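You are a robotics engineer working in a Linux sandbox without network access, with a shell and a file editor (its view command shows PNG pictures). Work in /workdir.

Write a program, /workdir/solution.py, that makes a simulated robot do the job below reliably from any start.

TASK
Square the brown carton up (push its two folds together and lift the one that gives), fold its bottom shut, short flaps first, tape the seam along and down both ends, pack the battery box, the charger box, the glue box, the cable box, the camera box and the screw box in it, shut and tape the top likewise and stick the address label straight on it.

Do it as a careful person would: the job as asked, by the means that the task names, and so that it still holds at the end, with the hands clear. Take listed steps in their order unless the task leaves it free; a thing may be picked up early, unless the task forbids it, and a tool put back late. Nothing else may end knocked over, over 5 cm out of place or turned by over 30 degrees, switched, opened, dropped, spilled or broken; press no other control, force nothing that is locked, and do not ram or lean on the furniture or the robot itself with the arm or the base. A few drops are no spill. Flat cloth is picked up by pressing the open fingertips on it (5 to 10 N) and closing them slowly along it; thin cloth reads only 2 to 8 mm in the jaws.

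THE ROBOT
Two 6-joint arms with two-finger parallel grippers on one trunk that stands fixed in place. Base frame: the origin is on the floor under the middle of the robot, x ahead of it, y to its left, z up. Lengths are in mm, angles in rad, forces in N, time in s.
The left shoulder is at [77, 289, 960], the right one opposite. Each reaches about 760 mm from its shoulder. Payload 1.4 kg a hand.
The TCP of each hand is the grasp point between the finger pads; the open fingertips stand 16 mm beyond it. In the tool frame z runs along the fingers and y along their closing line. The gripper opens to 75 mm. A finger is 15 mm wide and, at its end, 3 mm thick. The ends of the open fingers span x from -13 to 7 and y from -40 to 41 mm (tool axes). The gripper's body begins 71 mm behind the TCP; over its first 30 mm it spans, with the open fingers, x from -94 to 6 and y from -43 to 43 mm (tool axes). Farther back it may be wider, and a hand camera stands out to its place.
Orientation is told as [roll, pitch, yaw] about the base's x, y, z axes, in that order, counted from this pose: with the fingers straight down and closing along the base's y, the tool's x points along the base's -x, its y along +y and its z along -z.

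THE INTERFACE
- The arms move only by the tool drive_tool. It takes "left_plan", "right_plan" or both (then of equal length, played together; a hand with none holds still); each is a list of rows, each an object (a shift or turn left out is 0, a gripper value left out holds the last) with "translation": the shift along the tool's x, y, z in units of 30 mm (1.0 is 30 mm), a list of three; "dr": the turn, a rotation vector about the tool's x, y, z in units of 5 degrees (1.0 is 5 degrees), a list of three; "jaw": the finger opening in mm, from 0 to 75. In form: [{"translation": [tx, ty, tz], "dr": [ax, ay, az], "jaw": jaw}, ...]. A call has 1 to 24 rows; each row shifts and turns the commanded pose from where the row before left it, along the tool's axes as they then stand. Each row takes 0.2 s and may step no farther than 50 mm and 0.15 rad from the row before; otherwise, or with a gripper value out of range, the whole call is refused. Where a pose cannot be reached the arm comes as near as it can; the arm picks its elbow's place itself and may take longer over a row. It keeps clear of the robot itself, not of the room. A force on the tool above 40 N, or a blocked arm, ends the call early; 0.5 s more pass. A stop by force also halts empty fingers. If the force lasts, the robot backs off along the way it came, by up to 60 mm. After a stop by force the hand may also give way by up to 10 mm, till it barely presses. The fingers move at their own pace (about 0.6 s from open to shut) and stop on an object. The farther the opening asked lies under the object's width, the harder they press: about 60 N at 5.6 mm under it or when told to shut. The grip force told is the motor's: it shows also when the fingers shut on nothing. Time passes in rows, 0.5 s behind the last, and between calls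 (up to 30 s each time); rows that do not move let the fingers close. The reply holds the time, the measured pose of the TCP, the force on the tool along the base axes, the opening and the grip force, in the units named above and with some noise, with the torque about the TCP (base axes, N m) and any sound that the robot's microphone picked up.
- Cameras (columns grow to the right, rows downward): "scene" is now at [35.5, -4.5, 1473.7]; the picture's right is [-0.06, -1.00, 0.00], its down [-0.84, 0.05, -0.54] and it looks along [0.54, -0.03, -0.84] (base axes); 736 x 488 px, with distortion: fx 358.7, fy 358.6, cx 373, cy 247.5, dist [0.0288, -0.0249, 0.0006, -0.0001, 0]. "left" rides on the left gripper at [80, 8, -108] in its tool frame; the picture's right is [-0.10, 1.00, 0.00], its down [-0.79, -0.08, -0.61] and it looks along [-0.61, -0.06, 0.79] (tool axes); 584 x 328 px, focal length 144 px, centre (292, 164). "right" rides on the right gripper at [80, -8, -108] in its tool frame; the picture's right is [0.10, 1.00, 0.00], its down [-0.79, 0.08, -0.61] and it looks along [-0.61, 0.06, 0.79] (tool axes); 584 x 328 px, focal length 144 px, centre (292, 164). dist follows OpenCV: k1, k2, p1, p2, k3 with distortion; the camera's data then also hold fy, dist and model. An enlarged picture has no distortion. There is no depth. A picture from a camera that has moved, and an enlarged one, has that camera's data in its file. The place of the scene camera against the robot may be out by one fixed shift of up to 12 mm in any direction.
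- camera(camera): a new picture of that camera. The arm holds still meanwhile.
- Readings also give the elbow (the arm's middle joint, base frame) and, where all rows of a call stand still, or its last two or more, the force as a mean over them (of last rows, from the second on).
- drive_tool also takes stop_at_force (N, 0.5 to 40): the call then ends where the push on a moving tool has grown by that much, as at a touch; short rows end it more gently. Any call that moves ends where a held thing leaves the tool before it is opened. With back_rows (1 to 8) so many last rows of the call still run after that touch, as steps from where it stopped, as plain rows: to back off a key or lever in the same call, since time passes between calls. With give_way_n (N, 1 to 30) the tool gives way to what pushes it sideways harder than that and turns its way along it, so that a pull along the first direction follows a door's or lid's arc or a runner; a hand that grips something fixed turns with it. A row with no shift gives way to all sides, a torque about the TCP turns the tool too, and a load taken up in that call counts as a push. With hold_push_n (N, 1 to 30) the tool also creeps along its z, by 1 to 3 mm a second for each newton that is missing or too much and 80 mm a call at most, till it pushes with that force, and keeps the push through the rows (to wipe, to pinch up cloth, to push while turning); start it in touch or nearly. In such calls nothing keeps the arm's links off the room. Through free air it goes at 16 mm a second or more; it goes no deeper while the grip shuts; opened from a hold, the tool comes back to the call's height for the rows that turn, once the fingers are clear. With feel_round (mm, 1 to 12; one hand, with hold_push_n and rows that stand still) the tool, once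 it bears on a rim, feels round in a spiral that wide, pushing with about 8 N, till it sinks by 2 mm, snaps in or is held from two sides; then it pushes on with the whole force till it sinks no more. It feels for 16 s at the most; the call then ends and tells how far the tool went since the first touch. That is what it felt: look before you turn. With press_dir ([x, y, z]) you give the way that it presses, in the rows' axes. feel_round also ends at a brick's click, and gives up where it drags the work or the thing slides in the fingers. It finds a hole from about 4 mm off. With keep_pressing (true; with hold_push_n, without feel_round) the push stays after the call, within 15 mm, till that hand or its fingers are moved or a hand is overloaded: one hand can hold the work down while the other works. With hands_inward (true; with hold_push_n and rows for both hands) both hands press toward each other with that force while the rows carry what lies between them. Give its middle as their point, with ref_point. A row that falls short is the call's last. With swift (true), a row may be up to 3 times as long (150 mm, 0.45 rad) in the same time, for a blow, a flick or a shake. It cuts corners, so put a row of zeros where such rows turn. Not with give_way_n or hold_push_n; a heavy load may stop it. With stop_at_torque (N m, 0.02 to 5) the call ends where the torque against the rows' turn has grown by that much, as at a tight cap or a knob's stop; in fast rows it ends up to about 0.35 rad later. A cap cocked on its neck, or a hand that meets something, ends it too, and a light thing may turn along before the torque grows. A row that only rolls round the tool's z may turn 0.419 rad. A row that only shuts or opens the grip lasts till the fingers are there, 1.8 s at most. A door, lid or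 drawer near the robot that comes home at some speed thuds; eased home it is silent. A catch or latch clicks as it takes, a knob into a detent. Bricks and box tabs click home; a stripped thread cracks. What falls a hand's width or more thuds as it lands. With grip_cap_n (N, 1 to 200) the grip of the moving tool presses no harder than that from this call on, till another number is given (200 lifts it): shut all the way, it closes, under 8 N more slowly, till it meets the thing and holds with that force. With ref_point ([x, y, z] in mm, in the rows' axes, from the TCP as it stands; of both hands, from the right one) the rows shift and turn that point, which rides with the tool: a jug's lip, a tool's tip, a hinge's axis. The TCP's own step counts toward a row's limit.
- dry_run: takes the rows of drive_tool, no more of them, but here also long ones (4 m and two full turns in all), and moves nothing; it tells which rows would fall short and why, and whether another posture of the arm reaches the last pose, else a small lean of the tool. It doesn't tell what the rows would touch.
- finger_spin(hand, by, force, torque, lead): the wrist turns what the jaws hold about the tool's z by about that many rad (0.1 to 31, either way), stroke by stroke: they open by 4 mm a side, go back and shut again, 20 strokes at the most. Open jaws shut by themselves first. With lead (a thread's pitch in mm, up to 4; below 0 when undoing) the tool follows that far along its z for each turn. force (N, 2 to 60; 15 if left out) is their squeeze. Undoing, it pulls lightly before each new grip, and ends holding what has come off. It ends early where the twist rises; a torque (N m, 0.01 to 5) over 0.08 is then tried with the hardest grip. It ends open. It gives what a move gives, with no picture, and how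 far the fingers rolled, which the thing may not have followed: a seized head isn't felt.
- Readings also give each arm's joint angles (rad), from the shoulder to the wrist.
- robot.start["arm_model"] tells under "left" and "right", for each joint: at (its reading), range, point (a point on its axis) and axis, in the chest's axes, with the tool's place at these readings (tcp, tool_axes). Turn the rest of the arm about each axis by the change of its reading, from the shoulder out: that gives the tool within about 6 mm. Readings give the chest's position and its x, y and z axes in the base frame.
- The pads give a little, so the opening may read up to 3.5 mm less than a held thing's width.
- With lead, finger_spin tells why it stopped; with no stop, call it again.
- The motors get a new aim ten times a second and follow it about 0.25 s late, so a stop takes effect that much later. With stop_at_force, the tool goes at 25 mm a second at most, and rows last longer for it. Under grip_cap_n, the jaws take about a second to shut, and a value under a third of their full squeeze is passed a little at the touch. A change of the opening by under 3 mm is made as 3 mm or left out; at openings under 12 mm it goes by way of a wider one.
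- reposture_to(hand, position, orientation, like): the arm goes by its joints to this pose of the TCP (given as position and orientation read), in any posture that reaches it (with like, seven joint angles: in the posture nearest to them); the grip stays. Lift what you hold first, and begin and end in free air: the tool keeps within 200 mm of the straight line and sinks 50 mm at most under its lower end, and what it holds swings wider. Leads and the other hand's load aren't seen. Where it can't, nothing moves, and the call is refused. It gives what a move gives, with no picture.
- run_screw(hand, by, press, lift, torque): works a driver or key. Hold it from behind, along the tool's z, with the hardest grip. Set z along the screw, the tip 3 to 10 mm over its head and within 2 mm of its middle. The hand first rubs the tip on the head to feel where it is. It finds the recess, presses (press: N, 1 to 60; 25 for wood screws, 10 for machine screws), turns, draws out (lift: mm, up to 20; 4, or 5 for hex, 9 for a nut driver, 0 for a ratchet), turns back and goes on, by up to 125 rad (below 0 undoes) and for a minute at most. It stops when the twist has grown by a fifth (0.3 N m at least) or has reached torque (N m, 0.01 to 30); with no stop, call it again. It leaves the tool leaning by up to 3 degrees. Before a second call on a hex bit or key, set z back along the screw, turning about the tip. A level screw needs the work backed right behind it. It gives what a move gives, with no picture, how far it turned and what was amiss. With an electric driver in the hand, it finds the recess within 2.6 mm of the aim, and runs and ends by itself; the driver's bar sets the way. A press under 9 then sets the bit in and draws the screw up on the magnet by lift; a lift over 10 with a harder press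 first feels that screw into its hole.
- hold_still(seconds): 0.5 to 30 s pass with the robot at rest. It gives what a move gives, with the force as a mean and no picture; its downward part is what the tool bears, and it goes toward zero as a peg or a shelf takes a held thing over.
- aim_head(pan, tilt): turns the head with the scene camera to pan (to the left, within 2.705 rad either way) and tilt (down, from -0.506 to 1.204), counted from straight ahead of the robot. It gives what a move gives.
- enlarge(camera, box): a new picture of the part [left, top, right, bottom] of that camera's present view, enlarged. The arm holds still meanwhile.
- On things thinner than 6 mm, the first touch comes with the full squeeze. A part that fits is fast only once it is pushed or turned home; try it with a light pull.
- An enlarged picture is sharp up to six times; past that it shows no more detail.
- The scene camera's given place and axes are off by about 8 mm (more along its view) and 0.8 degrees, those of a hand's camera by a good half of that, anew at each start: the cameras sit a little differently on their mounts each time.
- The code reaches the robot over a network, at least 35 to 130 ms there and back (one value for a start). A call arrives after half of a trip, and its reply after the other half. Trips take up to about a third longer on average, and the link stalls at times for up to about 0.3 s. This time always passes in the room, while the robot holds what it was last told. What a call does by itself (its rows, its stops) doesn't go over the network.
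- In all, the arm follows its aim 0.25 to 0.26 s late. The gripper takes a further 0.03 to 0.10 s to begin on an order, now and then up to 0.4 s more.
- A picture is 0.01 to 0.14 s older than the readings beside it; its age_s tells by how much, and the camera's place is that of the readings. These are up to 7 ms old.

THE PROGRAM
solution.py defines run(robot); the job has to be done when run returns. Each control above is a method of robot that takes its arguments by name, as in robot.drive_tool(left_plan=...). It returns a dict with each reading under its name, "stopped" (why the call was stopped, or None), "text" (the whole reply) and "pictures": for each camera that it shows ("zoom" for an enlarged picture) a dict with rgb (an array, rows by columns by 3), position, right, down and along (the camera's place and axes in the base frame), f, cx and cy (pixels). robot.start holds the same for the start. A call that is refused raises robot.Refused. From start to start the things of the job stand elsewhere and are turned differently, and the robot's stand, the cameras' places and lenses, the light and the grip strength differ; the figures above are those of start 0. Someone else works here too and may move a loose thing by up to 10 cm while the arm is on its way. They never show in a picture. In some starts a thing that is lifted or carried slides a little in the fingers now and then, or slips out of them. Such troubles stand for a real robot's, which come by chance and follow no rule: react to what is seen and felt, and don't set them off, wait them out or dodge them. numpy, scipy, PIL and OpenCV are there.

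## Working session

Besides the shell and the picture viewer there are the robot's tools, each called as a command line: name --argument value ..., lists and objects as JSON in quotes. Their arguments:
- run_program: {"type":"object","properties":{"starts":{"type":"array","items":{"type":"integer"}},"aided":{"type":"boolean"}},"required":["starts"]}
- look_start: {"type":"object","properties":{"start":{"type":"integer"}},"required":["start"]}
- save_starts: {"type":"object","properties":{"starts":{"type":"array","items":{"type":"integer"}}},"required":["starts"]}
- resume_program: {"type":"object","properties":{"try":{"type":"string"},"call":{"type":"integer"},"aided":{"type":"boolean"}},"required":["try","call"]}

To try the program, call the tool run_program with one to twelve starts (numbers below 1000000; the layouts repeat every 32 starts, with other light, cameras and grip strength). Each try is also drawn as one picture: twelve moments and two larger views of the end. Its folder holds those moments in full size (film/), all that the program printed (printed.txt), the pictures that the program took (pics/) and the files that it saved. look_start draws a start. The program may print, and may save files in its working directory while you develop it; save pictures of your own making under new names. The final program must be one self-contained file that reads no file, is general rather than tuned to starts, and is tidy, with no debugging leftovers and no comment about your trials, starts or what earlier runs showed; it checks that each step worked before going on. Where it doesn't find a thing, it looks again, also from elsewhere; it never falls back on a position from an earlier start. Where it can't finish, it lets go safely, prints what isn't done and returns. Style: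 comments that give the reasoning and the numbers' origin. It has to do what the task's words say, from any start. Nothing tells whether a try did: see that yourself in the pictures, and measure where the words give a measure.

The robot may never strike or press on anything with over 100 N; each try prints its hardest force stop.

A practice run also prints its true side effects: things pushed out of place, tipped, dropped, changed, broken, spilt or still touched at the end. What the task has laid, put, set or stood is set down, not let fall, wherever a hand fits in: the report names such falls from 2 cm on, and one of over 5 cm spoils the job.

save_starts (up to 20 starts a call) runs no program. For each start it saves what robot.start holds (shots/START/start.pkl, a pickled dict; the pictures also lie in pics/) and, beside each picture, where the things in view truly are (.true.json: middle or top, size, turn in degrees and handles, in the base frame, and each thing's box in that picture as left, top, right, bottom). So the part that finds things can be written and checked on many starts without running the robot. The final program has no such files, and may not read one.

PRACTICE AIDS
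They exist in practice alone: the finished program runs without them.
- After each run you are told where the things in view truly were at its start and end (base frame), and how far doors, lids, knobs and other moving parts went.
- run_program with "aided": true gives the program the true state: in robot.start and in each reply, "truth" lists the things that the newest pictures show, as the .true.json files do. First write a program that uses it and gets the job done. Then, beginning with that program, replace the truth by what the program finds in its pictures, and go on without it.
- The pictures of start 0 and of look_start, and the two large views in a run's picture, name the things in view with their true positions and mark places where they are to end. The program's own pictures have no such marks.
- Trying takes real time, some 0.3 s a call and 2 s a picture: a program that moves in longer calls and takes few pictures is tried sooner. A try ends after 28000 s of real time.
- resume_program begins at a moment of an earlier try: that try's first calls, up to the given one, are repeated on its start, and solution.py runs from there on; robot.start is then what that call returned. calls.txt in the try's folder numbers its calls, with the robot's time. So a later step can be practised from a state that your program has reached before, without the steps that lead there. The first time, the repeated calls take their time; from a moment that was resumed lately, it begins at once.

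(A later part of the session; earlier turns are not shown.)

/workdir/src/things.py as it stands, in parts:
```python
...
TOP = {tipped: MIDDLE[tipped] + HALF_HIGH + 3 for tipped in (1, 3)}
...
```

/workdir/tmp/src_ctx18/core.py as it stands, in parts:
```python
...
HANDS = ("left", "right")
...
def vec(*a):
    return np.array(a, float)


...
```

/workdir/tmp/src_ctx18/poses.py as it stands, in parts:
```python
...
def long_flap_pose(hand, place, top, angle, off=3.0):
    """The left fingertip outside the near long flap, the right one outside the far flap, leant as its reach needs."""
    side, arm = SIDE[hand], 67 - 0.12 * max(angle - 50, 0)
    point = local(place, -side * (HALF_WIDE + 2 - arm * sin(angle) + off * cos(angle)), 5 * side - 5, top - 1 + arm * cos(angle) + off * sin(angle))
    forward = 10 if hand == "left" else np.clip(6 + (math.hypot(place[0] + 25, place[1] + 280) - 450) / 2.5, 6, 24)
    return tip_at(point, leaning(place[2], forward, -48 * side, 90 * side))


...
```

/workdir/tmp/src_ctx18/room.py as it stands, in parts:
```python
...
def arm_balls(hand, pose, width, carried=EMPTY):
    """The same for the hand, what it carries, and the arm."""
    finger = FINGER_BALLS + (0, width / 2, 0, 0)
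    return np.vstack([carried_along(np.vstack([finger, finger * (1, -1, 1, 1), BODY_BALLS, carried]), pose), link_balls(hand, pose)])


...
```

run_program --starts '[5,1,6,8,9,12,46,50]' --aided true

```text
start 5: the program ran to its end; ended at 1347 s after 759 calls; force stops 0; side effects: none; picture: runs/111_start5/film.png
truly, at the start (base frame, mm): brown carton middle [440.0, -255.0, 742.0], turned -90.0 degrees; battery box middle [345.0, -55.0, 749.0], turned 165.0 degrees; brown carton inside top [395.0, -255.0, 828.0], turned -90.0 degrees; charger box middle [329.0, 20.0, 757.0], turned -3.0 degrees; glue box middle [391.0, 116.0, 753.0], turned 82.0 degrees; cable box middle [518.0, -70.0, 752.0], turned -33.0 degrees; camera box middle [508.0, 45.0, 751.0], turned -125.0 degrees; screw box middle [291.0, 178.0, 750.0], turned -126.0 degrees; address label middle [615.0, 0.0, 815.0], turned -90.0 degrees; brown carton front bottom flap middle [346.0, -255.0, 742.0], turned to 0.0 degrees (shut 90.0, open 0.0); brown carton left bottom flap middle [350.0, -220.0, 749.0], turned to 0.0 degrees (shut 90.0, open 0.0); brown carton left wall middle [440.0, -220.0, 749.0], turned to 2.0 degrees (shut 90.0, open 0.0); brown carton back bottom flap middle [346.0, -425.0, 752.0], turned to 0.0 degrees (shut 90.0, open 0.0); brown carton back wall middle [440.0, -425.0, 752.0], turned to 178.0 degrees (shut 90.0, open 0.0); brown carton left top flap middle [530.0, -220.0, 749.0], turned to 0.0 degrees (shut 90.0, open 0.0); brown carton front top flap middle [534.0, -255.0, 742.0], turned to 0.0 degrees (shut 90.0, open 0.0)
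truly, at the end (base frame, mm): brown carton middle [434.0, -78.0, 792.0], turned -44.0 degrees; address label middle [347.0, -180.0, 845.0], turned -134.0 degrees; red tape gun middle [433.0, -719.0, 769.0], turned 4.0 degrees; brown carton back wall middle [312.0, -202.0, 792.0], turned to 89.6 degrees (shut 90.0, open 0.0); brown carton back top flap middle [342.0, -171.0, 843.0], turned to 90.0 degrees (shut 90.0, open 0.0)
truly, parts that move: brown carton front bottom flap turns from 90 (shut) to 0 (open) degrees: 0 at the start, -0.1 to 90.4 on the way, 90 at the end; brown carton left bottom flap turns from 90 (shut) to 0 (open) degrees: 0 at the start, -1.8 to 155.3 on the way, 89.7 at the end; brown carton left wall turns from 90 (shut) to 0 (open) degrees: 2 at the start, 2 to 119.4 on the way, 90.4 at the end; brown carton back bottom flap turns from 90 (shut) to 0 (open) degrees: 0 at the start, -0.8 to 90.4 on the way, 90 at the end; brown carton back wall turns from 90 (shut) to 0 (open) degrees: 178 at the start, 45 to 178 on the way, 89.6 at the end; brown carton left top flap turns from 90 (shut) to 0 (open) degrees: 0 at the start, 0 to 152.1 on the way, 90 at the end; brown carton front top flap turns from 90 (shut) to 0 (open) degrees: 0 at the start, 0 to 90.3 on the way, 90.2 at the end; brown carton back top flap turns from 90 (shut) to 0 (open) degrees: 0 at the start, -0.2 to 90.3 on the way, 90 at the end
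The parcel is packed, taped and labelled.

start 1: the program ran to its end; ended at 1423 s after 803 calls; force stops 0; side effects: none; picture: runs/111_start1/film.png
truly, at the start (base frame, mm): brown carton middle [491.0, -140.0, 742.0], turned -61.0 degrees; battery box middle [402.0, 78.0, 749.0], turned 52.0 degrees; brown carton inside top [452.0, -162.0, 828.0], turned -61.0 degrees; charger box middle [456.0, 178.0, 757.0], turned 19.0 degrees; glue box middle [615.0, 360.0, 753.0], turned -123.0 degrees; cable box middle [556.0, 81.0, 752.0], turned 32.0 degrees; camera box middle [611.0, 178.0, 751.0], turned -4.0 degrees; screw box middle [400.0, 266.0, 750.0], turned 7.0 degrees; address label middle [737.0, 103.0, 815.0], turned -84.0 degrees; brown carton left bottom flap middle [395.0, -153.0, 749.0], turned to 0.0 degrees (shut 90.0, open 0.0); brown carton front bottom flap middle [408.0, -185.0, 742.0], turned to 0.0 degrees (shut 90.0, open 0.0); brown carton left wall middle [474.0, -109.0, 749.0], turned to 2.0 degrees (shut 90.0, open 0.0); brown carton back bottom flap middle [490.0, -334.0, 752.0], turned to 0.0 degrees (shut 90.0, open 0.0); brown carton left top flap middle [552.0, -66.0, 749.0], turned to 0.0 degrees (shut 90.0, open 0.0); brown carton front top flap middle [573.0, -95.0, 742.0], turned to 0.0 degrees (shut 90.0, open 0.0); brown carton back wall middle [573.0, -289.0, 752.0], turned to 178.0 degrees (shut 90.0, open 0.0)
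truly, at the end (base frame, mm): brown carton middle [496.0, -40.0, 792.0], turned -46.0 degrees; address label middle [411.0, -137.0, 845.0], turned -136.0 degrees
truly, parts that move: brown carton left bottom flap turns from 90 (shut) to 0 (open) degrees: 0 at the start, -0.7 to 152.7 on the way, 89.7 at the end; brown carton front bottom flap turns from 90 (shut) to 0 (open) degrees: 0 at the start, -0.1 to 90.3 on the way, 90 at the end; brown carton left wall turns from 90 (shut) to 0 (open) degrees: 2 at the start, 2 to 93.8 on the way, 87.7 at the end; brown carton back bottom flap turns from 90 (shut) to 0 (open) degrees: 0 at the start, 0 to 90.3 on the way, 90 at the end; brown carton left top flap turns from 90 (shut) to 0 (open) degrees: 0 at the start, 0 to 159.2 on the way, 94.2 at the end; brown carton front top flap turns from 90 (shut) to 0 (open) degrees: 0 at the start, -1.2 to 90.3 on the way, 90.2 at the end; brown carton back wall turns from 90 (shut) to 0 (open) degrees: 178 at the start, 45 to 178 on the way, 92.3 at the end; brown carton back top flap turns from 90 (shut) to 0 (open) degrees: 0 at the start, 0 to 90.3 on the way, 90.1 at the end
fold the top flaps: a move was cut short (stopped in row 2 (right hand): the arm was blocked (hand on the other arm); the commanded pose is now the measured one)
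The parcel is packed, taped and labelled.

start 6: the program ran to its end; ended at 1292 s after 739 calls; force stops 0; side effects: none; picture: runs/111_start6/film.png
truly, at the start (base frame, mm): battery box middle [377.0, 176.0, 749.0], turned -175.0 degrees; brown carton inside top [395.0, -55.0, 828.0], turned -90.0 degrees; charger box middle [277.0, 219.0, 757.0], turned 88.0 degrees; glue box middle [316.0, 311.0, 753.0], turned 32.0 degrees; cable box middle [499.0, 123.0, 752.0], turned 109.0 degrees; camera box middle [470.0, 236.0, 751.0], turned 79.0 degrees; screw box middle [525.0, 360.0, 750.0], turned -80.0 degrees; address label middle [615.0, 200.0, 815.0], turned -90.0 degrees; brown carton front bottom flap middle [346.0, -55.0, 742.0], turned to 0.0 degrees (shut 90.0, open 0.0); brown carton left bottom flap middle [350.0, -20.0, 749.0], turned to 0.0 degrees (shut 90.0, open 0.0); brown carton back bottom flap middle [346.0, -225.0, 752.0], turned to 0.0 degrees (shut 90.0, open 0.0); brown carton left wall middle [440.0, -20.0, 749.0], turned to 2.0 degrees (shut 90.0, open 0.0); brown carton back wall middle [440.0, -225.0, 752.0], turned to 178.0 degrees (shut 90.0, open 0.0); brown carton left top flap middle [530.0, -20.0, 749.0], turned to 0.0 degrees (shut 90.0, open 0.0); brown carton back top flap middle [534.0, -225.0, 752.0], turned to 0.0 degrees (shut 90.0, open 0.0); label feeder middle [641.0, 200.0, 777.0], turned -90.0 degrees
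truly, at the end (base frame, mm): brown carton middle [487.0, -29.0, 792.0], turned -47.0 degrees; address label middle [397.0, -120.0, 845.0], turned -136.0 degrees; red tape gun middle [448.0, -522.0, 769.0], turned 5.0 degrees
truly, parts that move: brown carton front bottom flap turns from 90 (shut) to 0 (open) degrees: 0 at the start, -0.1 to 90.5 on the way, 90 at the end; brown carton left bottom flap turns from 90 (shut) to 0 (open) degrees: 0 at the start, 0 to 159.3 on the way, 89.7 at the end; brown carton back bottom flap turns from 90 (shut) to 0 (open) degrees: 0 at the start, 0 to 90.5 on the way, 90 at the end; brown carton left wall turns from 90 (shut) to 0 (open) degrees: 2 at the start, 2 to 92.9 on the way, 90.4 at the end; brown carton back wall turns from 90 (shut) to 0 (open) degrees: 178 at the start, 45 to 178 on the way, 89.6 at the end; brown carton left top flap turns from 90 (shut) to 0 (open) degrees: 0 at the start, 0 to 154.5 on the way, 91.3 at the end; brown carton back top flap turns from 90 (shut) to 0 (open) degrees: 0 at the start, -1.9 to 90.4 on the way, 90.2 at the end; brown carton front top flap turns from 90 (shut) to 0 (open) degrees: 0 at the start, 0 to 90.4 on the way, 90.3 at the end
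The parcel is packed, taped and labelled.

start 8: the program ran to its end; ended at 1304 s after 716 calls; force stops 0; side effects: none; picture: runs/111_start8/film.png
truly, at the start (base frame, mm): battery box middle [368.0, 43.0, 749.0], turned -103.0 degrees; brown carton inside top [452.0, -165.0, 828.0], turned -99.0 degrees; charger box middle [535.0, 92.0, 757.0], turned 8.0 degrees; glue box middle [390.0, 164.0, 753.0], turned -22.0 degrees; cable box middle [414.0, 265.0, 752.0], turned 1.0 degrees; camera box middle [561.0, 265.0, 751.0], turned 72.0 degrees; screw box middle [521.0, 7.0, 750.0], turned 42.0 degrees; address label middle [653.0, 166.0, 815.0], turned -82.0 degrees; brown carton left bottom flap middle [412.0, -124.0, 749.0], turned to 0.0 degrees (shut 90.0, open 0.0); brown carton front bottom flap middle [403.0, -158.0, 742.0], turned to 0.0 degrees (shut 90.0, open 0.0); brown carton left wall middle [501.0, -138.0, 749.0], turned to 2.0 degrees (shut 90.0, open 0.0); brown carton back bottom flap middle [377.0, -326.0, 752.0], turned to 0.0 degrees (shut 90.0, open 0.0); brown carton back wall middle [469.0, -340.0, 752.0], turned to 178.0 degrees (shut 90.0, open 0.0); brown carton left top flap middle [590.0, -152.0, 749.0], turned to 0.0 degrees (shut 90.0, open 0.0); brown carton front top flap middle [588.0, -187.0, 742.0], turned to 0.0 degrees (shut 90.0, open 0.0); brown carton back top flap middle [562.0, -355.0, 752.0], turned to 0.0 degrees (shut 90.0, open 0.0)
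truly, at the end (base frame, mm): brown carton middle [491.0, -23.0, 792.0], turned -42.0 degrees; address label middle [412.0, -123.0, 845.0], turned -131.0 degrees
truly, parts that move: brown carton left bottom flap turns from 90 (shut) to 0 (open) degrees: 0 at the start, -0.2 to 156 on the way, 89.7 at the end; brown carton front bottom flap turns from 90 (shut) to 0 (open) degrees: 0 at the start, -0.1 to 90.4 on the way, 90 at the end; brown carton left wall turns from 90 (shut) to 0 (open) degrees: 2 at the start, 2 to 92.9 on the way, 88.8 at the end; brown carton back bottom flap turns from 90 (shut) to 0 (open) degrees: 0 at the start, 0 to 90.4 on the way, 90 at the end; brown carton back wall turns from 90 (shut) to 0 (open) degrees: 178 at the start, 45 to 178 on the way, 91.2 at the end; brown carton left top flap turns from 90 (shut) to 0 (open) degrees: 0 at the start, -1.5 to 157.9 on the way, 93.5 at the end; brown carton front top flap turns from 90 (shut) to 0 (open) degrees: 0 at the start, -0.1 to 90.4 on the way, 90.3 at the end; brown carton back top flap turns from 90 (shut) to 0 (open) degrees: 0 at the start, -0.3 to 90.4 on the way, 90.2 at the end
The parcel is packed, taped and labelled.

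start 9: the program ran to its end; ended at 1268 s after 704 calls; force stops 0; side effects: none; picture: runs/111_start9/film.png
truly, at the start (base frame, mm): brown carton middle [390.0, -105.0, 742.0], turned -90.0 degrees; battery box middle [288.0, 334.0, 749.0], turned -87.0 degrees; brown carton inside top [345.0, -105.0, 828.0], turned -90.0 degrees; charger box middle [507.0, 279.0, 757.0], turned 3.0 degrees; glue box middle [406.0, 192.0, 753.0], turned 133.0 degrees; cable box middle [430.0, 85.0, 752.0], turned -6.0 degrees; camera box middle [228.0, 168.0, 751.0], turned -123.0 degrees; screw box middle [307.0, 113.0, 750.0], turned 71.0 degrees; address label middle [565.0, 150.0, 815.0], turned -90.0 degrees; brown carton left bottom flap middle [300.0, -70.0, 749.0], turned to 0.0 degrees (shut 90.0, open 0.0); brown carton front bottom flap middle [296.0, -105.0, 742.0], turned to 0.0 degrees (shut 90.0, open 0.0); brown carton left wall middle [390.0, -70.0, 749.0], turned to 2.0 degrees (shut 90.0, open 0.0); brown carton left top flap middle [480.0, -70.0, 749.0], turned to 0.0 degrees (shut 90.0, open 0.0); brown carton front top flap middle [484.0, -105.0, 742.0], turned to 0.0 degrees (shut 90.0, open 0.0); brown carton back bottom flap middle [296.0, -275.0, 752.0], turned to 0.0 degrees (shut 90.0, open 0.0); brown carton back wall middle [390.0, -275.0, 752.0], turned to 178.0 degrees (shut 90.0, open 0.0)
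truly, at the end (base frame, mm): brown carton middle [495.0, -33.0, 792.0], turned -42.0 degrees; address label middle [410.0, -135.0, 845.0], turned -133.0 degrees; red tape gun middle [394.0, -573.0, 769.0], turned 4.0 degrees
truly, parts that move: brown carton left bottom flap turns from 90 (shut) to 0 (open) degrees: 0 at the start, 0 to 160.2 on the way, 89.7 at the end; brown carton front bottom flap turns from 90 (shut) to 0 (open) degrees: 0 at the start, -0.1 to 90.5 on the way, 90 at the end; brown carton left wall turns from 90 (shut) to 0 (open) degrees: 2 at the start, 2 to 92.9 on the way, 90.2 at the end; brown carton left top flap turns from 90 (shut) to 0 (open) degrees: 0 at the start, 0 to 159.3 on the way, 94.9 at the end; brown carton front top flap turns from 90 (shut) to 0 (open) degrees: 0 at the start, 0 to 90.5 on the way, 90.4 at the end; brown carton back bottom flap turns from 90 (shut) to 0 (open) degrees: 0 at the start, 0 to 90.5 on the way, 90 at the end; brown carton back wall turns from 90 (shut) to 0 (open) degrees: 178 at the start, 45 to 178 on the way, 89.8 at the end; brown carton back top flap turns from 90 (shut) to 0 (open) degrees: 0 at the start, -0.4 to 90.5 on the way, 90.4 at the end
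The parcel is packed, taped and labelled.

start 12: the program ran to its end; ended at 1319 s after 736 calls; force stops 0; side effects: none; picture: runs/111_start12/film.png
truly, at the start (base frame, mm): battery box middle [282.0, 36.0, 749.0], turned -70.0 degrees; brown carton inside top [398.0, -137.0, 828.0], turned -91.0 degrees; charger box middle [276.0, 149.0, 757.0], turned -127.0 degrees; glue box middle [397.0, 314.0, 753.0], turned -144.0 degrees; cable box middle [410.0, 71.0, 752.0], turned -25.0 degrees; camera box middle [247.0, -91.0, 751.0], turned 128.0 degrees; screw box middle [434.0, 192.0, 750.0], turned -148.0 degrees; address label middle [620.0, 85.0, 815.0], turned -100.0 degrees; brown carton left bottom flap middle [354.0, -101.0, 749.0], turned to 0.0 degrees (shut 90.0, open 0.0); brown carton front bottom flap middle [349.0, -136.0, 742.0], turned to 0.0 degrees (shut 90.0, open 0.0); brown carton left wall middle [444.0, -102.0, 749.0], turned to 2.0 degrees (shut 90.0, open 0.0); brown carton back bottom flap middle [346.0, -306.0, 752.0], turned to 0.0 degrees (shut 90.0, open 0.0); brown carton left top flap middle [533.0, -104.0, 749.0], turned to 0.0 degrees (shut 90.0, open 0.0); brown carton back wall middle [440.0, -307.0, 752.0], turned to 178.0 degrees (shut 90.0, open 0.0); brown carton front top flap middle [537.0, -139.0, 742.0], turned to 0.0 degrees (shut 90.0, open 0.0); brown carton back top flap middle [534.0, -309.0, 752.0], turned to 0.0 degrees (shut 90.0, open 0.0)
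truly, at the end (base frame, mm): brown carton middle [492.0, -39.0, 792.0], turned -47.0 degrees; address label middle [399.0, -132.0, 845.0], turned -136.0 degrees; red tape gun middle [402.0, -542.0, 769.0], turned 28.0 degrees
truly, parts that move: brown carton left bottom flap turns from 90 (shut) to 0 (open) degrees: 0 at the start, -0.8 to 156.3 on the way, 89.7 at the end; brown carton front bottom flap turns from 90 (shut) to 0 (open) degrees: 0 at the start, -0.1 to 90.3 on the way, 90 at the end; brown carton left wall turns from 90 (shut) to 0 (open) degrees: 2 at the start, 2 to 93.7 on the way, 87.9 at the end; brown carton back bottom flap turns from 90 (shut) to 0 (open) degrees: 0 at the start, 0 to 90.3 on the way, 90 at the end; brown carton left top flap turns from 90 (shut) to 0 (open) degrees: 0 at the start, 0 to 157.6 on the way, 92.8 at the end; brown carton back wall turns from 90 (shut) to 0 (open) degrees: 178 at the start, 45 to 178 on the way, 92.1 at the end; brown carton front top flap turns from 90 (shut) to 0 (open) degrees: 0 at the start, -0.5 to 90.4 on the way, 90.3 at the end; brown carton back top flap turns from 90 (shut) to 0 (open) degrees: 0 at the start, -1.3 to 90.3 on the way, 90.1 at the end
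The parcel is packed, taped and labelled.

start 46: the program ran to its end; ended at 1409 s after 769 calls; force stops 1, the hardest at 40 N; side effects: none; picture: runs/111_start46/film.png
truly, at the start (base frame, mm): brown carton middle [390.0, -205.0, 742.0], turned -90.0 degrees; battery box middle [285.0, -15.0, 749.0], turned 2.0 degrees; brown carton inside top [345.0, -205.0, 828.0], turned -90.0 degrees; charger box middle [240.0, 65.0, 757.0], turned -93.0 degrees; glue box middle [343.0, 63.0, 753.0], turned 13.0 degrees; cable box middle [415.0, -15.0, 752.0], turned -2.0 degrees; camera box middle [421.0, 141.0, 751.0], turned 111.0 degrees; screw box middle [286.0, 201.0, 750.0], turned 6.0 degrees; address label middle [565.0, 50.0, 815.0], turned -90.0 degrees; brown carton front bottom flap middle [296.0, -205.0, 742.0], turned to 0.0 degrees (shut 90.0, open 0.0); brown carton left bottom flap middle [300.0, -170.0, 749.0], turned to 0.0 degrees (shut 90.0, open 0.0); brown carton left wall middle [390.0, -170.0, 749.0], turned to 2.0 degrees (shut 90.0, open 0.0); brown carton back bottom flap middle [296.0, -375.0, 752.0], turned to 0.0 degrees (shut 90.0, open 0.0); brown carton back wall middle [390.0, -375.0, 752.0], turned to 178.0 degrees (shut 90.0, open 0.0); brown carton front top flap middle [484.0, -205.0, 742.0], turned to 0.0 degrees (shut 90.0, open 0.0); brown carton left top flap middle [480.0, -170.0, 749.0], turned to 0.0 degrees (shut 90.0, open 0.0)
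truly, at the end (base frame, mm): brown carton middle [498.0, -110.0, 792.0], turned -58.0 degrees; address label middle [386.0, -191.0, 845.0], turned -149.0 degrees; red tape gun middle [386.0, -672.0, 769.0], turned 3.0 degrees; brown carton back wall middle [349.0, -198.0, 792.0], turned to 89.0 degrees (shut 90.0, open 0.0)
truly, parts that move: brown carton front bottom flap turns from 90 (shut) to 0 (open) degrees: 0 at the start, -2.2 to 90.4 on the way, 90 at the end; brown carton left bottom flap turns from 90 (shut) to 0 (open) degrees: 0 at the start, -1.7 to 168 on the way, 89.7 at the end; brown carton left wall turns from 90 (shut) to 0 (open) degrees: 2 at the start, 2 to 119.2 on the way, 91 at the end; brown carton back bottom flap turns from 90 (shut) to 0 (open) degrees: 0 at the start, -2.8 to 90.5 on the way, 90 at the end; brown carton back wall turns from 90 (shut) to 0 (open) degrees: 178 at the start, 45 to 178 on the way, 89 at the end; brown carton front top flap turns from 90 (shut) to 0 (open) degrees: 0 at the start, -0.2 to 90.4 on the way, 90.3 at the end; brown carton left top flap turns from 90 (shut) to 0 (open) degrees: 0 at the start, 0 to 154.5 on the way, 91.5 at the end; brown carton back top flap turns from 90 (shut) to 0 (open) degrees: 0 at the start, 0 to 90.4 on the way, 90.1 at the end
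tape the top: a move was cut short (stopped in row 1 (right hand): the force on the tool passed its limit at 40 N (the readings are from after the stop); the commanded pose is now the measured one)
The parcel is packed, taped and labelled.

start 50: the program ran to its end; ended at 1381 s after 800 calls; force stops 0; side effects: none; picture: runs/111_start50/film.png
truly, at the start (base frame, mm): brown carton middle [364.0, -332.0, 742.0], turned -91.0 degrees; battery box middle [304.0, -118.0, 749.0], turned 38.0 degrees; brown carton inside top [320.0, -331.0, 828.0], turned -91.0 degrees; charger box middle [377.0, 21.0, 757.0], turned 16.0 degrees; glue box middle [275.0, 40.0, 753.0], turned 54.0 degrees; cable box middle [442.0, -74.0, 752.0], turned -14.0 degrees; camera box middle [328.0, 143.0, 751.0], turned 112.0 degrees; screw box middle [482.0, 42.0, 750.0], turned -46.0 degrees; address label middle [581.0, 20.0, 815.0], turned -90.0 degrees; brown carton left bottom flap middle [275.0, -295.0, 749.0], turned to 0.0 degrees (shut 90.0, open 0.0); brown carton left wall middle [365.0, -297.0, 749.0], turned to 2.0 degrees (shut 90.0, open 0.0); brown carton front bottom flap middle [271.0, -330.0, 742.0], turned to 0.0 degrees (shut 90.0, open 0.0); brown carton left top flap middle [455.0, -299.0, 749.0], turned to 0.0 degrees (shut 90.0, open 0.0); brown carton front top flap middle [458.0, -335.0, 742.0], turned to 0.0 degrees (shut 90.0, open 0.0); brown carton back bottom flap middle [267.0, -500.0, 752.0], turned to 0.0 degrees (shut 90.0, open 0.0); brown carton back wall middle [360.0, -502.0, 752.0], turned to 178.0 degrees (shut 90.0, open 0.0)
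truly, at the end (base frame, mm): brown carton middle [504.0, -83.0, 792.0], turned -44.0 degrees; brown carton inside top [443.0, -145.0, 748.0], turned -44.0 degrees; address label middle [416.0, -182.0, 845.0], turned -133.0 degrees; red tape gun middle [438.0, -679.0, 769.0], turned -2.0 degrees
truly, parts that move: brown carton left bottom flap turns from 90 (shut) to 0 (open) degrees: 0 at the start, -1.5 to 159.1 on the way, 89.7 at the end; brown carton left wall turns from 90 (shut) to 0 (open) degrees: 2 at the start, 2 to 116.6 on the way, 90.8 at the end; brown carton front bottom flap turns from 90 (shut) to 0 (open) degrees: 0 at the start, -1.5 to 90.3 on the way, 90 at the end; brown carton left top flap turns from 90 (shut) to 0 (open) degrees: 0 at the start, 0 to 154.5 on the way, 91.3 at the end; brown carton front top flap turns from 90 (shut) to 0 (open) degrees: 0 at the start, 0 to 90.3 on the way, 90.2 at the end; brown carton back bottom flap turns from 90 (shut) to 0 (open) degrees: 0 at the start, -1.5 to 90.4 on the way, 90 at the end; brown carton back wall turns from 90 (shut) to 0 (open) degrees: 178 at the start, 45 to 178 on the way, 89.2 at the end; brown carton back top flap turns from 90 (shut) to 0 (open) degrees: 0 at the start, 0 to 90.3 on the way, 90.2 at the end
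The parcel is packed, taped and labelled.
```

```bash
cd /workdir && grep -B16 -A3 -m1 'EXC' runs/111_start1/log.txt | sed 's/    0\.  */ /g'| cut -c1-200; echo; grep -B22 -A14 -m1 'EXC' runs/111_start46/log.txt | sed 's/    0\.  */ /g'| cut -c1-200
```

```text
[596 1067]  m1 l:[300 -31 911] lag[0 0 1] P[0 0 0] w0 r:[518 -42 914] lag[-1 -1 -3] P[0 0 0] w0 
[597 1068]  m1 r:[519 -43 914] lag[-2 -1 -3] P[0 0 0] w0 
[598 1069]  m3 l:[321 -31 915] lag[-6  0 -3] P[2 0 0] w0 r:[503 -42 915] lag[-1 -1 -3] P[-2  0  0] w0 
[599 1070]  m2 l:[333 -30 913] lag[-6 -1 -1] P[5 0 0] w0 r:[488 -41 917] lag[ 2 -2 -5] P[-5  0  0] w0 
[600 1071]  m2 l:[333 -32 912] lag[ 6  1 -1] P[ 4  0 -1] w0 r:[479 -41 913] lag[-1 -1 -3] P[-4  0 -2] w0 
[601 1072]  m2 l:[340 -32 907] lag[10  1 -1] P[ 4  0 -2] w0 r:[463 -41 907] lag[ 3 -2 -1] P[-4  0 -3] w0 
[602 1073]  m2 l:[345 -32 905] lag[6 1 1] P[ 6  0 -3] w0 r:[463 -41 907] lag[ 3 -2 -1] P[-3  0 -3] w0 
[603 1074]  m2 l:[359 -32 896] lag[2 1 4] P[ 6  0 -5] w0 r:[459 -41 904] lag[-3 -1 -4] P[-2  0 -4] w0 
[604 1075]  m2 l:[367 -32 888] lag[3 1 4] P[ 5  0 -6] w0 r:[450 -41 897] lag[-3 -1 -5] P[-2  0 -5] w0 
[605 1076]  m2 l:[374 -30 878] lag[ 3 -1  4] P[ 4  0 -6] w0 r:[449 -43 890] lag[-9  1 -8] P[-2  0 -6] w0 
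[606 1077]  m2 l:[373 -30 877] lag[ 3 -2  5] P[ 4  0 -6] w0 r:[447 -45 887] lag[-7  3 -6] P[-3  0 -8] w0 LEAD83/0.17 
[607 1078]  m2 l:[373 -30 877] lag[ 3 -2  5] P[ 4  0 -5] w0 r:[447 -45 887] lag[-7  3 -6] P[-3  0 -8] w0 LEAD83/0.17 
[608 1079]  m2 l:[375 -29 864] lag[ 6 -3  7] P[ 3  0 -5] w0 r:[450 -46 876] lag[-14   4  -4] P[-1  0 -8] w0 LEAD92/0.17 
[609 1080]  m2 l:[375 -29 864] lag[ 5 -2  7] P[ 4  0 -4] w0 r:[450 -46 875] lag[-14   4  -4] P[-3  0 -7] w0 LEAD96/0.20 
[610 1081]  m2 l:[378 -29 865] lag[ 3 -2  6] P[ 4  0 -3] w0 r:[450 -46 875] lag[-14   4  -4] P[-4  0 -7] w0 LEAD99/0.21 
[613 1084]  m2 l:[372 -40 868] lag[-1  1 -1] P[0 0 0] w0 r:[467 -45 887] lag[0 0 0] P[0 0 0] w0 
[613 1084]  EXC crease_long_flaps Failed('a move was cut short (stopped in row 2 (right hand): the arm was blocked (hand on the other arm); the commanded pose is now the measured one)')
[613 1084] > back_off
[614 1086]  m3 l:[374 -46 875] lag[-2  6 -7] P[0 0 0] w0 r:[470 -43 890] lag[-3 -1 -3] P[0 0 0] w0 
[615 1088]  m6 l:[370 -12 924] lag[ 0 -1  1] P[0 0 0] w0 

[649 1200]   m17 r:[349 -53 853] lag[ 5 -7  0] P[-1  1 -6] w22  rip, rip | roller [  3  45 108] g-18 skew14 in [354.0, -95.0, 748.0] -88.0
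[650 1204]   m17 r:[331 -33 853] lag[ 2 -6  0] P[-1  1 -6] w22  rip | roller [-12  62 108] g-42 skew28 in [354.0, -95.0, 748.0] -88.0
[651 1205]   m4 r:[323 -25 854] lag[ 2 -8 -1] P[-1  1 -4] w22  | roller [-20  71 108] g-46 skew30 in [354.0, -95.0, 748.0] -88.0
[652 1206]   m1 r:[312 -15 843] lag[  9 -16  10] P[-1  1 -4] w22  | roller [-31  84  96] g-43 skew30 in [354.0, -95.0, 748.0] -88.0
[653 1208]   m5 r:[307 -23 834] lag[2 5 4] P[ 4 -4 -1] w22  rip | roller [-39  78  86] g-51 skew30 in [354.0, -95.0, 748.0] -88.0
[654 1209]   m4 r:[312 -20 812] lag[2 3 5] P[ 4 -4 -1] w22  rip | roller [-35  83  63] g-50 skew30 in [354.0, -95.0, 748.0] -88.0
[655 1211]   m4 r:[312 -20 787] lag[3 3 4] P[ 4 -4 -1] w22  rip, snap, rip | roller [-32  83  39] g-50 skew31 in [354.0, -95.0, 748.0] -88.0
[656 1212]   m5 r:[299   5 793] lag[ 0 -3 -2] P[0 0 0] w22  | roller [-47 105  43] g-36 skew25 in [354.0, -95.0, 748.0] -88.0
[657 1215]   m8 r:[286  18 793] lag[ 1 -4 -4] P[0 0 0] w22  | roller [-60 118  43] g-18 skew15 in [354.0, -95.0, 748.0] -88.0
[658 1217]   m10 r:[285  21 908] lag[ 0 -8 -7] P[0 0 0] w22  snap | roller [-62 119 160] g-18 skew14 in [354.0, -95.0, 748.0] -88.0
[659 1219]   m5 l:[430 -21 873] lag[ 1 -1  4] P[0 0 0] w0  | roller [-62 119 160] g-18 skew14 in [354.0, -95.0, 748.0] -88.0
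[660 1224]  m23 l:[153 541 980] lag[-1  2  4] P[0 0 0] w0  | roller [-62 119 161] g-18 skew14 in [354.0, -95.0, 748.0] -88.0
[660 1224]  > put right [ 296.9 -734.8    6.4]
[661 1231]   m24 r:[ 352 -105  903] lag[  92 -663  -79] P[0 0 0] w22 
[662 1236]   m24 r:[ 493 -268  935] lag[ -49 -500 -111] P[0 0 0] w22 
[663 1242]   m24 r:[ 431 -723  960] lag[  13  -45 -136] P[0 0 0] w22 
[664 1244]   m7 r:[ 446 -771  827] lag[-2  3 -3] P[0 0 0] w22 
[665 1245]   m4 r:[ 452 -775  805] lag[ -8   8 -22] P[0 0 0] w22 
[666 1246]   m1 r:[ 451 -776  804] lag[ -7   8 -21] P[0 0 0] w22 
[667 1247]   m1 r:[ 451 -773  801] lag[ -8   6 -18] P[0 0 0] w22 
[668 1248]   m4 r:[ 452 -774  787] lag[ -8   6 -20] P[0 0 0] w22 
[671 1251]   m1 r:[ 247 -761  746] lag[0 0 0] P[0 0 0] w38 
[671 1251]   EXC put Failed('a move was cut short (stopped in row 1 (right hand): the force on the tool passed its limit at 40 N (the readings are from after the stop); the commanded pose is now the m
[671 1251]  EXC tape Failed('a move was cut short (stopped in row 1 (right hand): the force on the tool passed its limit at 40 N (the readings are from after the stop); the commanded pose is now the m
[671 1251] > back_off
[672 1252]  m3 l:[153 540 980] lag[0 0 0] P[0 0 0] w0 r:[ 247 -761  746] lag[0 0 0] P[0 0 0] w38 
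[673 1254]  m4 l:[ 152  539 1024] lag[0 1 1] P[0 0 0] w0 
[674 1256]  m6 r:[ 244 -760  813] lag[ 1 -1  3] P[0 0 0] w38 
[674 1256] > tape
[675 1257]  m2 l:[151 543 983] lag[ 1 -1  1] P[0 0 0] w0 
[676 1261]  m16 r:[ 152 -543  984] lag[-1  1  0] P[0 0 0] w0 
[677 1261]  FIT carton 0.90 [677] [ 402.  -116.4   41.7   91.5   90.    90.    90.    90.    90.    89.    90.    88.7    3. ] | true inside [354.0, -95.0, 748.0] -88.0 
[677 1261]  FIT carton 0.74 [677] [ 401.9 -116.6   41.8   91.6   90.    90.    90.    90.    90.    56.8   90.    59.6    3. ] | true inside [354.0, -95.0, 748.0] -88.0 
[677 1261]  FIT carton 0.77 [677] [ 401.5 -116.5   41.9   91.5   90.    90.    90.    90.    90.    56.7   90.    25.5    3. ] | true inside [354.0, -95.0, 748.0] -88.0 
[677 1261]  FIT carton 0.61 [677] [ 402.2 -116.2   41.7   91.4   90.    90.    90.    90.    90.    55.2   90.  3. ] | true inside [354.0, -95.0, 748.0] -88.0 
[677 1261]  FIT carton 0.70 [677] [ 401.8 -116.5   41.8   91.5   90.    90.    90.    90.    90.    25.9   90.    59.5    3. ] | true inside [354.0, -95.0, 748.0] -88.0 
[677 1261]  FIT carton 0.71 [677] [ 401.7 -116.5   41.9   91.4   90.    90.    90.    90.    90.    25.9   90.    25.5    3. ] | true inside [354.0, -95.0, 748.0] -88.0 
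```

```bash
cd /workdir && grep -n "FIT slip\|FIT gun" runs/111_start46/log.txt | cut -c1-170 | tail -12; grep -h -A7 "> put right" runs/111_start46/log.txt | cut -c1-120 | head -60; sed -n '665,672p' runs/111_start46/calls.txt | cut -c1-400; cat src/room.py
```

```text
942:[750 1385]   FIT gun 0.23 [750] [ 341.1 -764.9   55.9] | true [327.0, -737.0, 769.0] 6.0 tilt 0 @750
943:[750 1385]   FIT gun 0.23 [750] [ 316.9 -721.2  -26.3] | true [327.0, -737.0, 769.0] 6.0 tilt 0 @750
946:[752 1388]   FIT gun 0.61 [752] [ 320.5 -741.4    6.7] | true [327.0, -737.0, 769.0] 6.0 tilt 0 @752
963:[768 1406]   FIT gun 0.55 [768] [ 378.1 -678.1    3.8] | true [386.0, -672.0, 769.0] 3.0 tilt 0 @768
964:[768 1406]   FIT gun 0.25 [768] [ 380.3 -685.    14.6] | true [386.0, -672.0, 769.0] 3.0 tilt 0 @768
965:[768 1406]   FIT gun 0.24 [768] [ 377.2 -674.1   -3.4] | true [386.0, -672.0, 769.0] 3.0 tilt 0 @768
966:[768 1406]   FIT gun 0.21 [768] [ 391.  -692.6   23.2] | true [386.0, -672.0, 769.0] 3.0 tilt 0 @768
967:[768 1406]   FIT gun 0.21 [768] [ 381.6 -668.3  -16.2] | true [386.0, -672.0, 769.0] 3.0 tilt 0 @768
968:[768 1406]   FIT gun 0.22 [768] [ 389.4 -695.4   35.2] | true [386.0, -672.0, 769.0] 3.0 tilt 0 @768
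969:[768 1406]   FIT gun 0.22 [768] [ 376.4 -659.5  -25.6] | true [386.0, -672.0, 769.0] 3.0 tilt 0 @768
970:[768 1406]   FIT gun 0.22 [768] [ 394.4 -698.6   44.1] | true [386.0, -672.0, 769.0] 3.0 tilt 0 @768
971:[768 1406]   FIT gun 0.23 [768] [ 378.5 -652.7  -36.2] | true [386.0, -672.0, 769.0] 3.0 tilt 0 @768
[117  195]   > put right [ 306. -730.    5.]
[118  197]    m5 r:[ 242 -755  806] lag[-1  2  0] P[0 0 0] w22 
[119  198]    m4 r:[ 241 -755  767] lag[ 0  3 -2] P[0 0 0] w22 
[120  199]    m1 r:[ 242 -753  763] lag[-1  1  2] P[0 0 0] w22 
[121  200]    m4 r:[ 243 -753  754] lag[-2  1 -5] P[0 0 0] w22 
[122  202]    m1 r:[ 240 -753  751] lag[ 0  0 -2] P[0 0 0] w38 
[123  203]    m5 r:[ 242 -751  812] lag[-1 -2  2] P[0 0 0] w38 
[124  203]    FIT gun 0.70 [124] [ 309.8 -729.9    5. ] | true [318.0, -726.0, 769.0] 6.0 tilt 0 @124
--
[333  616]  > put right [ 296.4 -731.9    5.4]
[334  622]   m24 r:[ 280 -147  999] lag[ 163 -620 -175] P[0 0 0] w22 
[335  628]   m24 r:[ 402 -207 1006] lag[  41 -560 -182] P[0 0 0] w22 
[336  633]   m24 r:[ 465 -595 1041] lag[ -23 -173 -217] P[0 0 0] w22 
[337  637]   m15 r:[ 444 -773  828] lag[-1  5 -4] P[0 0 0] w22 
[338  639]   m4 r:[ 444 -772  786] lag[-1  4 -3] P[0 0 0] w22 
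[339  640]   m1 r:[ 442 -768  780] lag[1 0 3] P[0 0 0] w22 
[340  640]   m1 r:[ 444 -771  788] lag[-1  3 -5] P[0 0 0] w22 
--
[660 1224]  > put right [ 296.9 -734.8    6.4]
[661 1231]   m24 r:[ 352 -105  903] lag[  92 -663  -79] P[0 0 0] w22 
[662 1236]   m24 r:[ 493 -268  935] lag[ -49 -500 -111] P[0 0 0] w22 
[663 1242]   m24 r:[ 431 -723  960] lag[  13  -45 -136] P[0 0 0] w22 
[664 1244]   m7 r:[ 446 -771  827] lag[-2  3 -3] P[0 0 0] w22 
[665 1245]   m4 r:[ 452 -775  805] lag[ -8   8 -22] P[0 0 0] w22 
[666 1246]   m1 r:[ 451 -776  804] lag[ -7   8 -21] P[0 0 0] w22 
[667 1247]   m1 r:[ 451 -773  801] lag[ -8   6 -18] P[0 0 0] w22 
--
[761 1398]  > put right [ 381.9 -674.6    4.7]
[762 1399]   m5 r:[ 321 -698  804] lag[-3  1  0] P[0 0 0] w22 
[763 1401]   m4 r:[ 321 -697  764] lag[-3  0  0] P[0 0 0] w22 
[764 1402]   m1 r:[ 318 -698  762] lag[1 1 1] P[0 0 0] w22 
[765 1403]   m4 r:[ 317 -699  749] lag[ 1  2 -2] P[0 0 0] w22 
[766 1404]   m1 r:[ 315 -699  746] lag[4 2 1] P[0 0 0] w38 
[767 1406]   m5 r:[ 315 -697  807] lag[3 1 2] P[0 0 0] w38 
[768 1406]   FIT gun 0.55 [768] [ 378.1 -678.1    3.8] | true [386.0, -672.0, 769.0] 3.0 tilt 0 @768
665 1245.4 s drive_tool
666 1246.2 s drive_tool
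667 1247.1 s drive_tool
668 1248.5 s drive_tool
669 1249.5 s drive_tool
670 1250.3 s reposture_to
671 1251.2 s reposture_to
672 1252.4 s drive_tool


# ---------------------------------------------------------------- keeping clear

# A finger as balls (x, y from its pad, z, radius), then the gripper's body and the camera on its stalk.
FINGER_BALLS = np.array([(-8, 1, 12, 4), (2, 1, 12, 4), (-20, 3, -15, 6), (0, 3, -15, 6), (-55, 8, -55, 8), (-3, 8, -55, 8), (-35, 25, -55, 8)])
BODY_BALLS = np.array([(-44 + r * cos(a), 0.85 * r * sin(a), z, 12) for z, r in ((-81, 38), (-100, 38), (-135, 28), (-166, 25)) for a in range(0, 360, 45)]
                      + [(30, 0, -112, 10), (55, 0, -112, 10), (83, 0, -112, 22)])
# The robot keeps its arms off its own stand and the post of its head, by an outline of the hand that is somewhat
# wider than the hand itself. Both were measured with dry_run.
STAND = [(vec(0, 0, 427), np.eye(3), vec(167, 430, 428)), (vec(-60, 0, 1100), np.eye(3), vec(40, 40, 400))]
OUTLINE = np.array([(0, 0, 10, 5), (84, 0, -118, 21), *((x, y, -62, r) for x, r in ((0, 8), (-87, 6)) for y in (-54, 54))])
TABLE_TOP = vec(600, 0, TABLE - 50), np.eye(3), vec(420, 1100, 50)


def tip_at(point, R, tip=TIP):
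    return point - R @ tip, R


def local(place, *point):
    """A point given ahead of and left of a place (x, y, yaw), and by its height over the floor."""
    return vec(place[0], place[1], 0) + turn(Z, place[2]) @ vec(*point)


def cuboid(shape, K):
    """Middle, axes and half sizes of the block with these axes that holds the shape."""
    corners = np.vstack([points for _, points in shape]) @ K
    return K @ (corners.max(0) + corners.min(0)) / 2, K, np.ptp(corners, axis=0) / 2


def carried_along(balls, pose):
    return np.column_stack([balls[:, :3] @ pose[1].T + pose[0], balls[:, 3]])


def link_balls(hand, pose):
    """Balls (x, y, z, radius) that cover the arm up to its wrist."""
    q = joints_for(hand, *pose)
    if q is None:
        return EMPTY
    swung, fore = from_rotvec(-SIDE[hand] * q[0] * Z), q[1] + q[2] - FORE_BEND
    upper, forearm = (length * swung @ vec(math.sin(angle), 0, math.cos(angle)) for length, angle in ((UPPER, q[1]), (FORE, fore)))
    elbow, wrist = SHOULDER[hand] + 20 * swung @ X + upper, pose[0] - pose[1] @ TCP_FROM_WRIST
    links = [(*(elbow - upper * t), 50) for t in (0.25, 0.5, 0.75, 1)] + [(*(elbow + forearm * t), 50 - 10 * t) for t in (0, 0.25, 0.5, 0.75, 1)]
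    # The wrist's motor juts out square to the last link.
    motor = np.cross(wrist - elbow - forearm, swung @ Y) / WRIST_LINK
    return np.vstack([links, (*wrist, 40), (*(wrist + 36 * motor), 30), (*(wrist + 66 * motor), 32)])


def arm_balls(hand, pose, width, carried=EMPTY):
    """The same for the hand, what it carries, and the arm."""
    finger = FINGER_BALLS + (0, width / 2, 0, 0)
    return np.vstack([carried_along(np.vstack([finger, finger * (1, -1, 1, 1), BODY_BALLS, carried]), pose), link_balls(hand, pose)])


def gap(balls, blocks):
    """The least distance between any ball and any block; negative where they overlap."""
    least = 1000.0
    for middle, K, half in blocks:
        beyond = np.abs((balls[:, :3] - middle) @ K) - half
        least = min(least, (np.linalg.norm(np.maximum(beyond, 0), axis=1) + np.minimum(beyond.max(1), 0) - balls[:, 3]).min())
    return least


def gap_to_stand(hand, pose):
    return gap(np.vstack([carried_along(OUTLINE, pose), link_balls(hand, pose) + (0, 0, 0, 3)]), STAND)


def gap_between(balls, others):
    return (np.linalg.norm(balls[:, None, :3] - others[:, :3], axis=2) - balls[:, 3:] - others[:, 3]).min()


def footprint(place, ahead, left):
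    """Balls just over the table that fill these two ranges, ahead of and left of a place."""
    spans = [np.linspace(low + 10, high - 10, int((high - low) / 22) + 1) for low, high in (ahead, left)]
    points = np.array([(a, b, TABLE + 12) for a in spans[0] for b in spans[1]])
    return np.column_stack([points @ turn(Z, place[2]).T + vec(*place[:2], 0), np.full(len(points), 10.0)])


def best_of(options, rating):
    """The first option that is rated 1 or more, else the best one; and its rating."""
    best = (None, -math.inf)
    for option in options:
        mark = rating(option)
        if mark > best[1]:
            best = option, mark
        if mark >= 1:
            break
    return best


def places_near(place, xs, ys, yaws):
    """A grid of places, those nearest to the given one first; a degree counts like 3 mm."""
    return sorted((vec(*option) for option in itertools.product(xs, ys, yaws)), key=lambda option: distance(option, place))


def distance(a, b):
    return math.hypot(a[0] - b[0], a[1] - b[1], 3 * wrap(a[2] - b[2]))
```

```bash
cd /workdir && cat > tmp/c8.py <<'E'
__name__='x'
exec(open('/workdir/tmp/v2.py').read())
for place in (vec(410,-35,0),vec(385,-50,0),vec(430,-50,0),vec(400,-110,0),vec(445,-20,0)):
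  out=[]
  for f,angles in ((long_flap_pose,(50,70,80,90)),(short_flap_pose,(80,100,120,140,155))):
    for a in angles:
      b=[arm_balls(h,f(h,place,TOP[3],a),0) for h in HANDS]
      d=np.linalg.norm(b[0][:,None,:3]-b[1][:,:3],axis=2)-b[0][:,3:]-b[1][:,3]
      i,j=np.unravel_index(d.argmin(),d.shape)
      out.append((a,round(d.min()),int(i),int(j)))
  print(place,out)
print(long_flap_pose('left',vec(410,-35,0),TOP[3],90))
print(long_flap_pose('right',vec(410,-35,0),TOP[3],90))
E
python3 -W ignore tmp/c8.py; grep -h PLAN runs/111_start1/log.txt; sed -n '/===== fold the top/,/EXC/p' runs/111_start1/log.txt | grep "FIT carton" | tail -2 | cut -c1-150;  sed -n '/EXC crease/,/===== tape the top/p' runs/111_start1/log.txt | grep -v FIT | tail -32 | cut -c1-130
```

```text
[410. -35.   0.] [(50, 36, 17, 18), (70, 32, 18, 18), (80, 30, 18, 18), (90, 29, 18, 18), (80, 37, 18, 18), (100, 35, 18, 18), (120, 34, 18, 18), (140, 43, 18, 18), (155, 53, 18, 18)]
[385. -50.   0.] [(50, 44, 17, 17), (70, 36, 17, 18), (80, 35, 17, 18), (90, 35, 17, 18), (80, 37, 18, 18), (100, 35, 18, 18), (120, 34, 18, 18), (140, 43, 18, 18), (155, 51, 60, 60)]
[430. -50.   0.] [(50, 36, 17, 18), (70, 32, 18, 18), (80, 30, 18, 18), (90, 29, 18, 18), (80, 37, 18, 18), (100, 35, 18, 18), (120, 34, 18, 18), (140, 43, 18, 18), (155, 53, 18, 18)]
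[ 400. -110.    0.] [(50, 47, 17, 17), (70, 41, 17, 17), (80, 39, 17, 18), (90, 38, 17, 18), (80, 37, 18, 18), (100, 35, 18, 18), (120, 34, 18, 18), (140, 43, 18, 18), (155, 53, 18, 18)]
[445. -20.   0.] [(50, 36, 17, 18), (70, 32, 18, 18), (80, 30, 18, 18), (90, 29, 18, 18), (80, 37, 18, 18), (100, 35, 18, 18), (120, 34, 18, 18), (140, 43, 18, 18), (155, 53, 18, 18)]
(array([383.7, -21.1, 856.8]), array([[ 0.1,  1. ,  0.1],
       [ 0.7,  0. , -0.7],
       [-0.7,  0.2, -0.7]]))
(array([431.4, -58.9, 856.2]), array([[ 0.3, -0.9,  0.3],
       [-0.7,  0. ,  0.7],
       [-0.7, -0.4, -0.6]]))
[ 42   79] PLAN [415. -35.   0.] [ 430. -105.   44.] [415. -35.   0.] [ 500. -140.    0.] table [ 333. -856.  953.  479.] board [ 828. -208.    0.]
[590 1052]  FIT carton 0.98 [590] [408.4 -31.8  -0.8  87.7  90.   90.   90.   90.   87.8   0.1  87.5   0.1   3. ] | true inside [415.0, -30.0, 748.0] 
[594 1065]  FIT carton 0.98 [594] [408.4 -31.8  -0.7  87.7  90.   90.   90.   90.   90.    0.1  90.    0.1   3. ] | true inside [415.0, -30.0, 748.0] 
[619 1102] m24 r:[ 197 -539  974] lag[-45  -3  10] P[0 0 0] w0 
[620 1103] m3 r:[ 150 -542  984] lag[ 1 -1  0] P[0 0 0] w0 
[621 1103] > crease_long_flaps
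[622 1109]  m24 l:[333 -31 950] lag[-1  1 -2] P[0 0 0] w0 
[623 1114]  m23 r:[479 -43 948] lag[ 0 -1  1] P[0 0 0] w0 
[625 1116]  m3 l:[332 -30 914] lag[0 0 0] P[0 0 0] w0 r:[480 -44 912] lag[0 0 1] P[0 0 0] w0 
[626 1117]  m3 l:[354 -28 906] lag[-8 -2  1] P[ 2  0 -1] w0 r:[459 -45 900] lag[7 1 7] P[-2  0 -1] w0 
[627 1118]  m2 l:[372 -24 904] lag[-19  -6  -1] P[ 4  0 -2] w0 r:[445 -45 892] lag[13  1 11] P[-4  0 -2] w0 
[628 1119]  m2 l:[359 -25 891] lag[ 1 -6  8] P[ 0  0 -2] w0 r:[450 -44 896] lag[2 1 3] P[-1  0 -1] w0 
[629 1120]  m2 l:[360 -29 889] lag[ 6 -2  4] P[ 0  0 -1] w0 r:[450 -44 896] lag[-5  1 -3] P[-1  0  0] w0 
[630 1121]  m2 l:[367 -31 886] lag[ 4 -1  1] P[ 0  0 -1] w0 r:[447 -43 891] lag[-7  0 -5] P[-2  0 -1] w0 
[631 1122]  m2 l:[369 -32 887] lag[2 1 0] P[ 1  0 -2] w0 r:[445 -43 889] lag[-5  0 -3] P[-2  0 -3] w0 
[632 1123]  m2 l:[367 -33 881] lag[ 8  2 -2] P[ 1  0 -2] w0 r:[441 -45 882] lag[-5  2 -3] P[-3  0 -4] w0 
[633 1124]  m2 l:[367 -33 872] lag[11  2  0] P[ 1  0 -3] w0 r:[442 -47 874] lag[-8  4 -2] P[-2  0 -5] w0 
[634 1125]  m2 l:[368 -32 870] lag[10  1  1] P[ 3  0 -3] w0 r:[440 -48 870] lag[-7  5  2] P[-3  0 -6] w0 
[635 1126]  m2 l:[371 -33 871] lag[7 1 1] P[ 4  0 -3] w0 r:[440 -48 870] lag[-6  5  2] P[-4  0 -6] w0 
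[636 1127]  m2 l:[370 -32 863] lag[10  1  1] P[ 4  0 -4] w0 r:[438 -49 862] lag[-7  6  2] P[-4  0 -6] w0 LEAD80/0.16 
[637 1128]  m2 l:[370 -33 863] lag[10  1  1] P[ 5  0 -4] w0 r:[438 -49 861] lag[-6  6  3] P[-5  0 -6] w0 LEAD81/0.17 
[638 1129]  m2 l:[371 -32 863] lag[9 1 1] P[ 5  0 -4] w0 r:[438 -49 862] lag[-6  6  2] P[-5  0 -5] w0 LEAD81/0.17 
[639 1130]  m2 l:[370 -32 854] lag[11  1  3] P[ 4  0 -5] w0 r:[437 -50 852] lag[-7  7  4] P[-4  0 -6] w0 LEAD80/0.15 
[640 1131]  m2 l:[370 -32 854] lag[11  1  3] P[ 4  0 -5] w0 r:[437 -50 852] lag[-7  7  4] P[-4  0 -5] w0 
[641 1132]  m2 l:[370 -32 853] lag[11  1  3] P[ 4  0 -4] w0 r:[437 -50 852] lag[-7  7  4] P[-4  0 -5] w0 
[642 1133]  m2 l:[373 -35 852] lag[ 8  3 -3] P[ 3  0 -4] w0 r:[440 -51 850] lag[-9  8 -1] P[-3  0 -4] w0 
[643 1134]  m2 l:[374 -35 852] lag[ 7  4 -3] P[ 3  0 -5] w0 r:[440 -51 850] lag[-9  8 -1] P[-3  0 -5] w0 
[644 1135]  m2 l:[374 -35 850] lag[ 7  4 -2] P[ 3  0 -6] w0 r:[440 -51 850] lag[-10   8  -2] P[-3  0 -5] w0 
[644 1135]  FOLDED inside [415.0, -30.0, 748.0] -91.0 fb=90 bb=90 lt=94 ft=86 bt=90 rw=88 rt=90 
[645 1136]  m2 l:[371 -35 850] lag[10  4 -1] P[ 0  0 -9] w0 r:[440 -52 845] lag[-10   9   3] P[ 0  0 -9] w0 
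[647 1145]  m2 l:[374 -37 854] lag[ 7  5 -5] P[0 0 0] w0 r:[447 -50 852] lag[-16   7  -4] P[0 0 0] w0 
[648 1150]  m21 l:[342 120 939] lag[2 0 2] P[0 0 0] w0 r:[ 467 -195  940] lag[0 1 1] P[0 0 0] w0 
[649 1155]  m24 l:[153 542 984] lag[-1  1  0] P[0 0 0] w0 
[650 1161]  m23 r:[ 151 -542  984] lag[1 0 0] P[0 0 0] w0 
[651 1161] ===== tape the top
```

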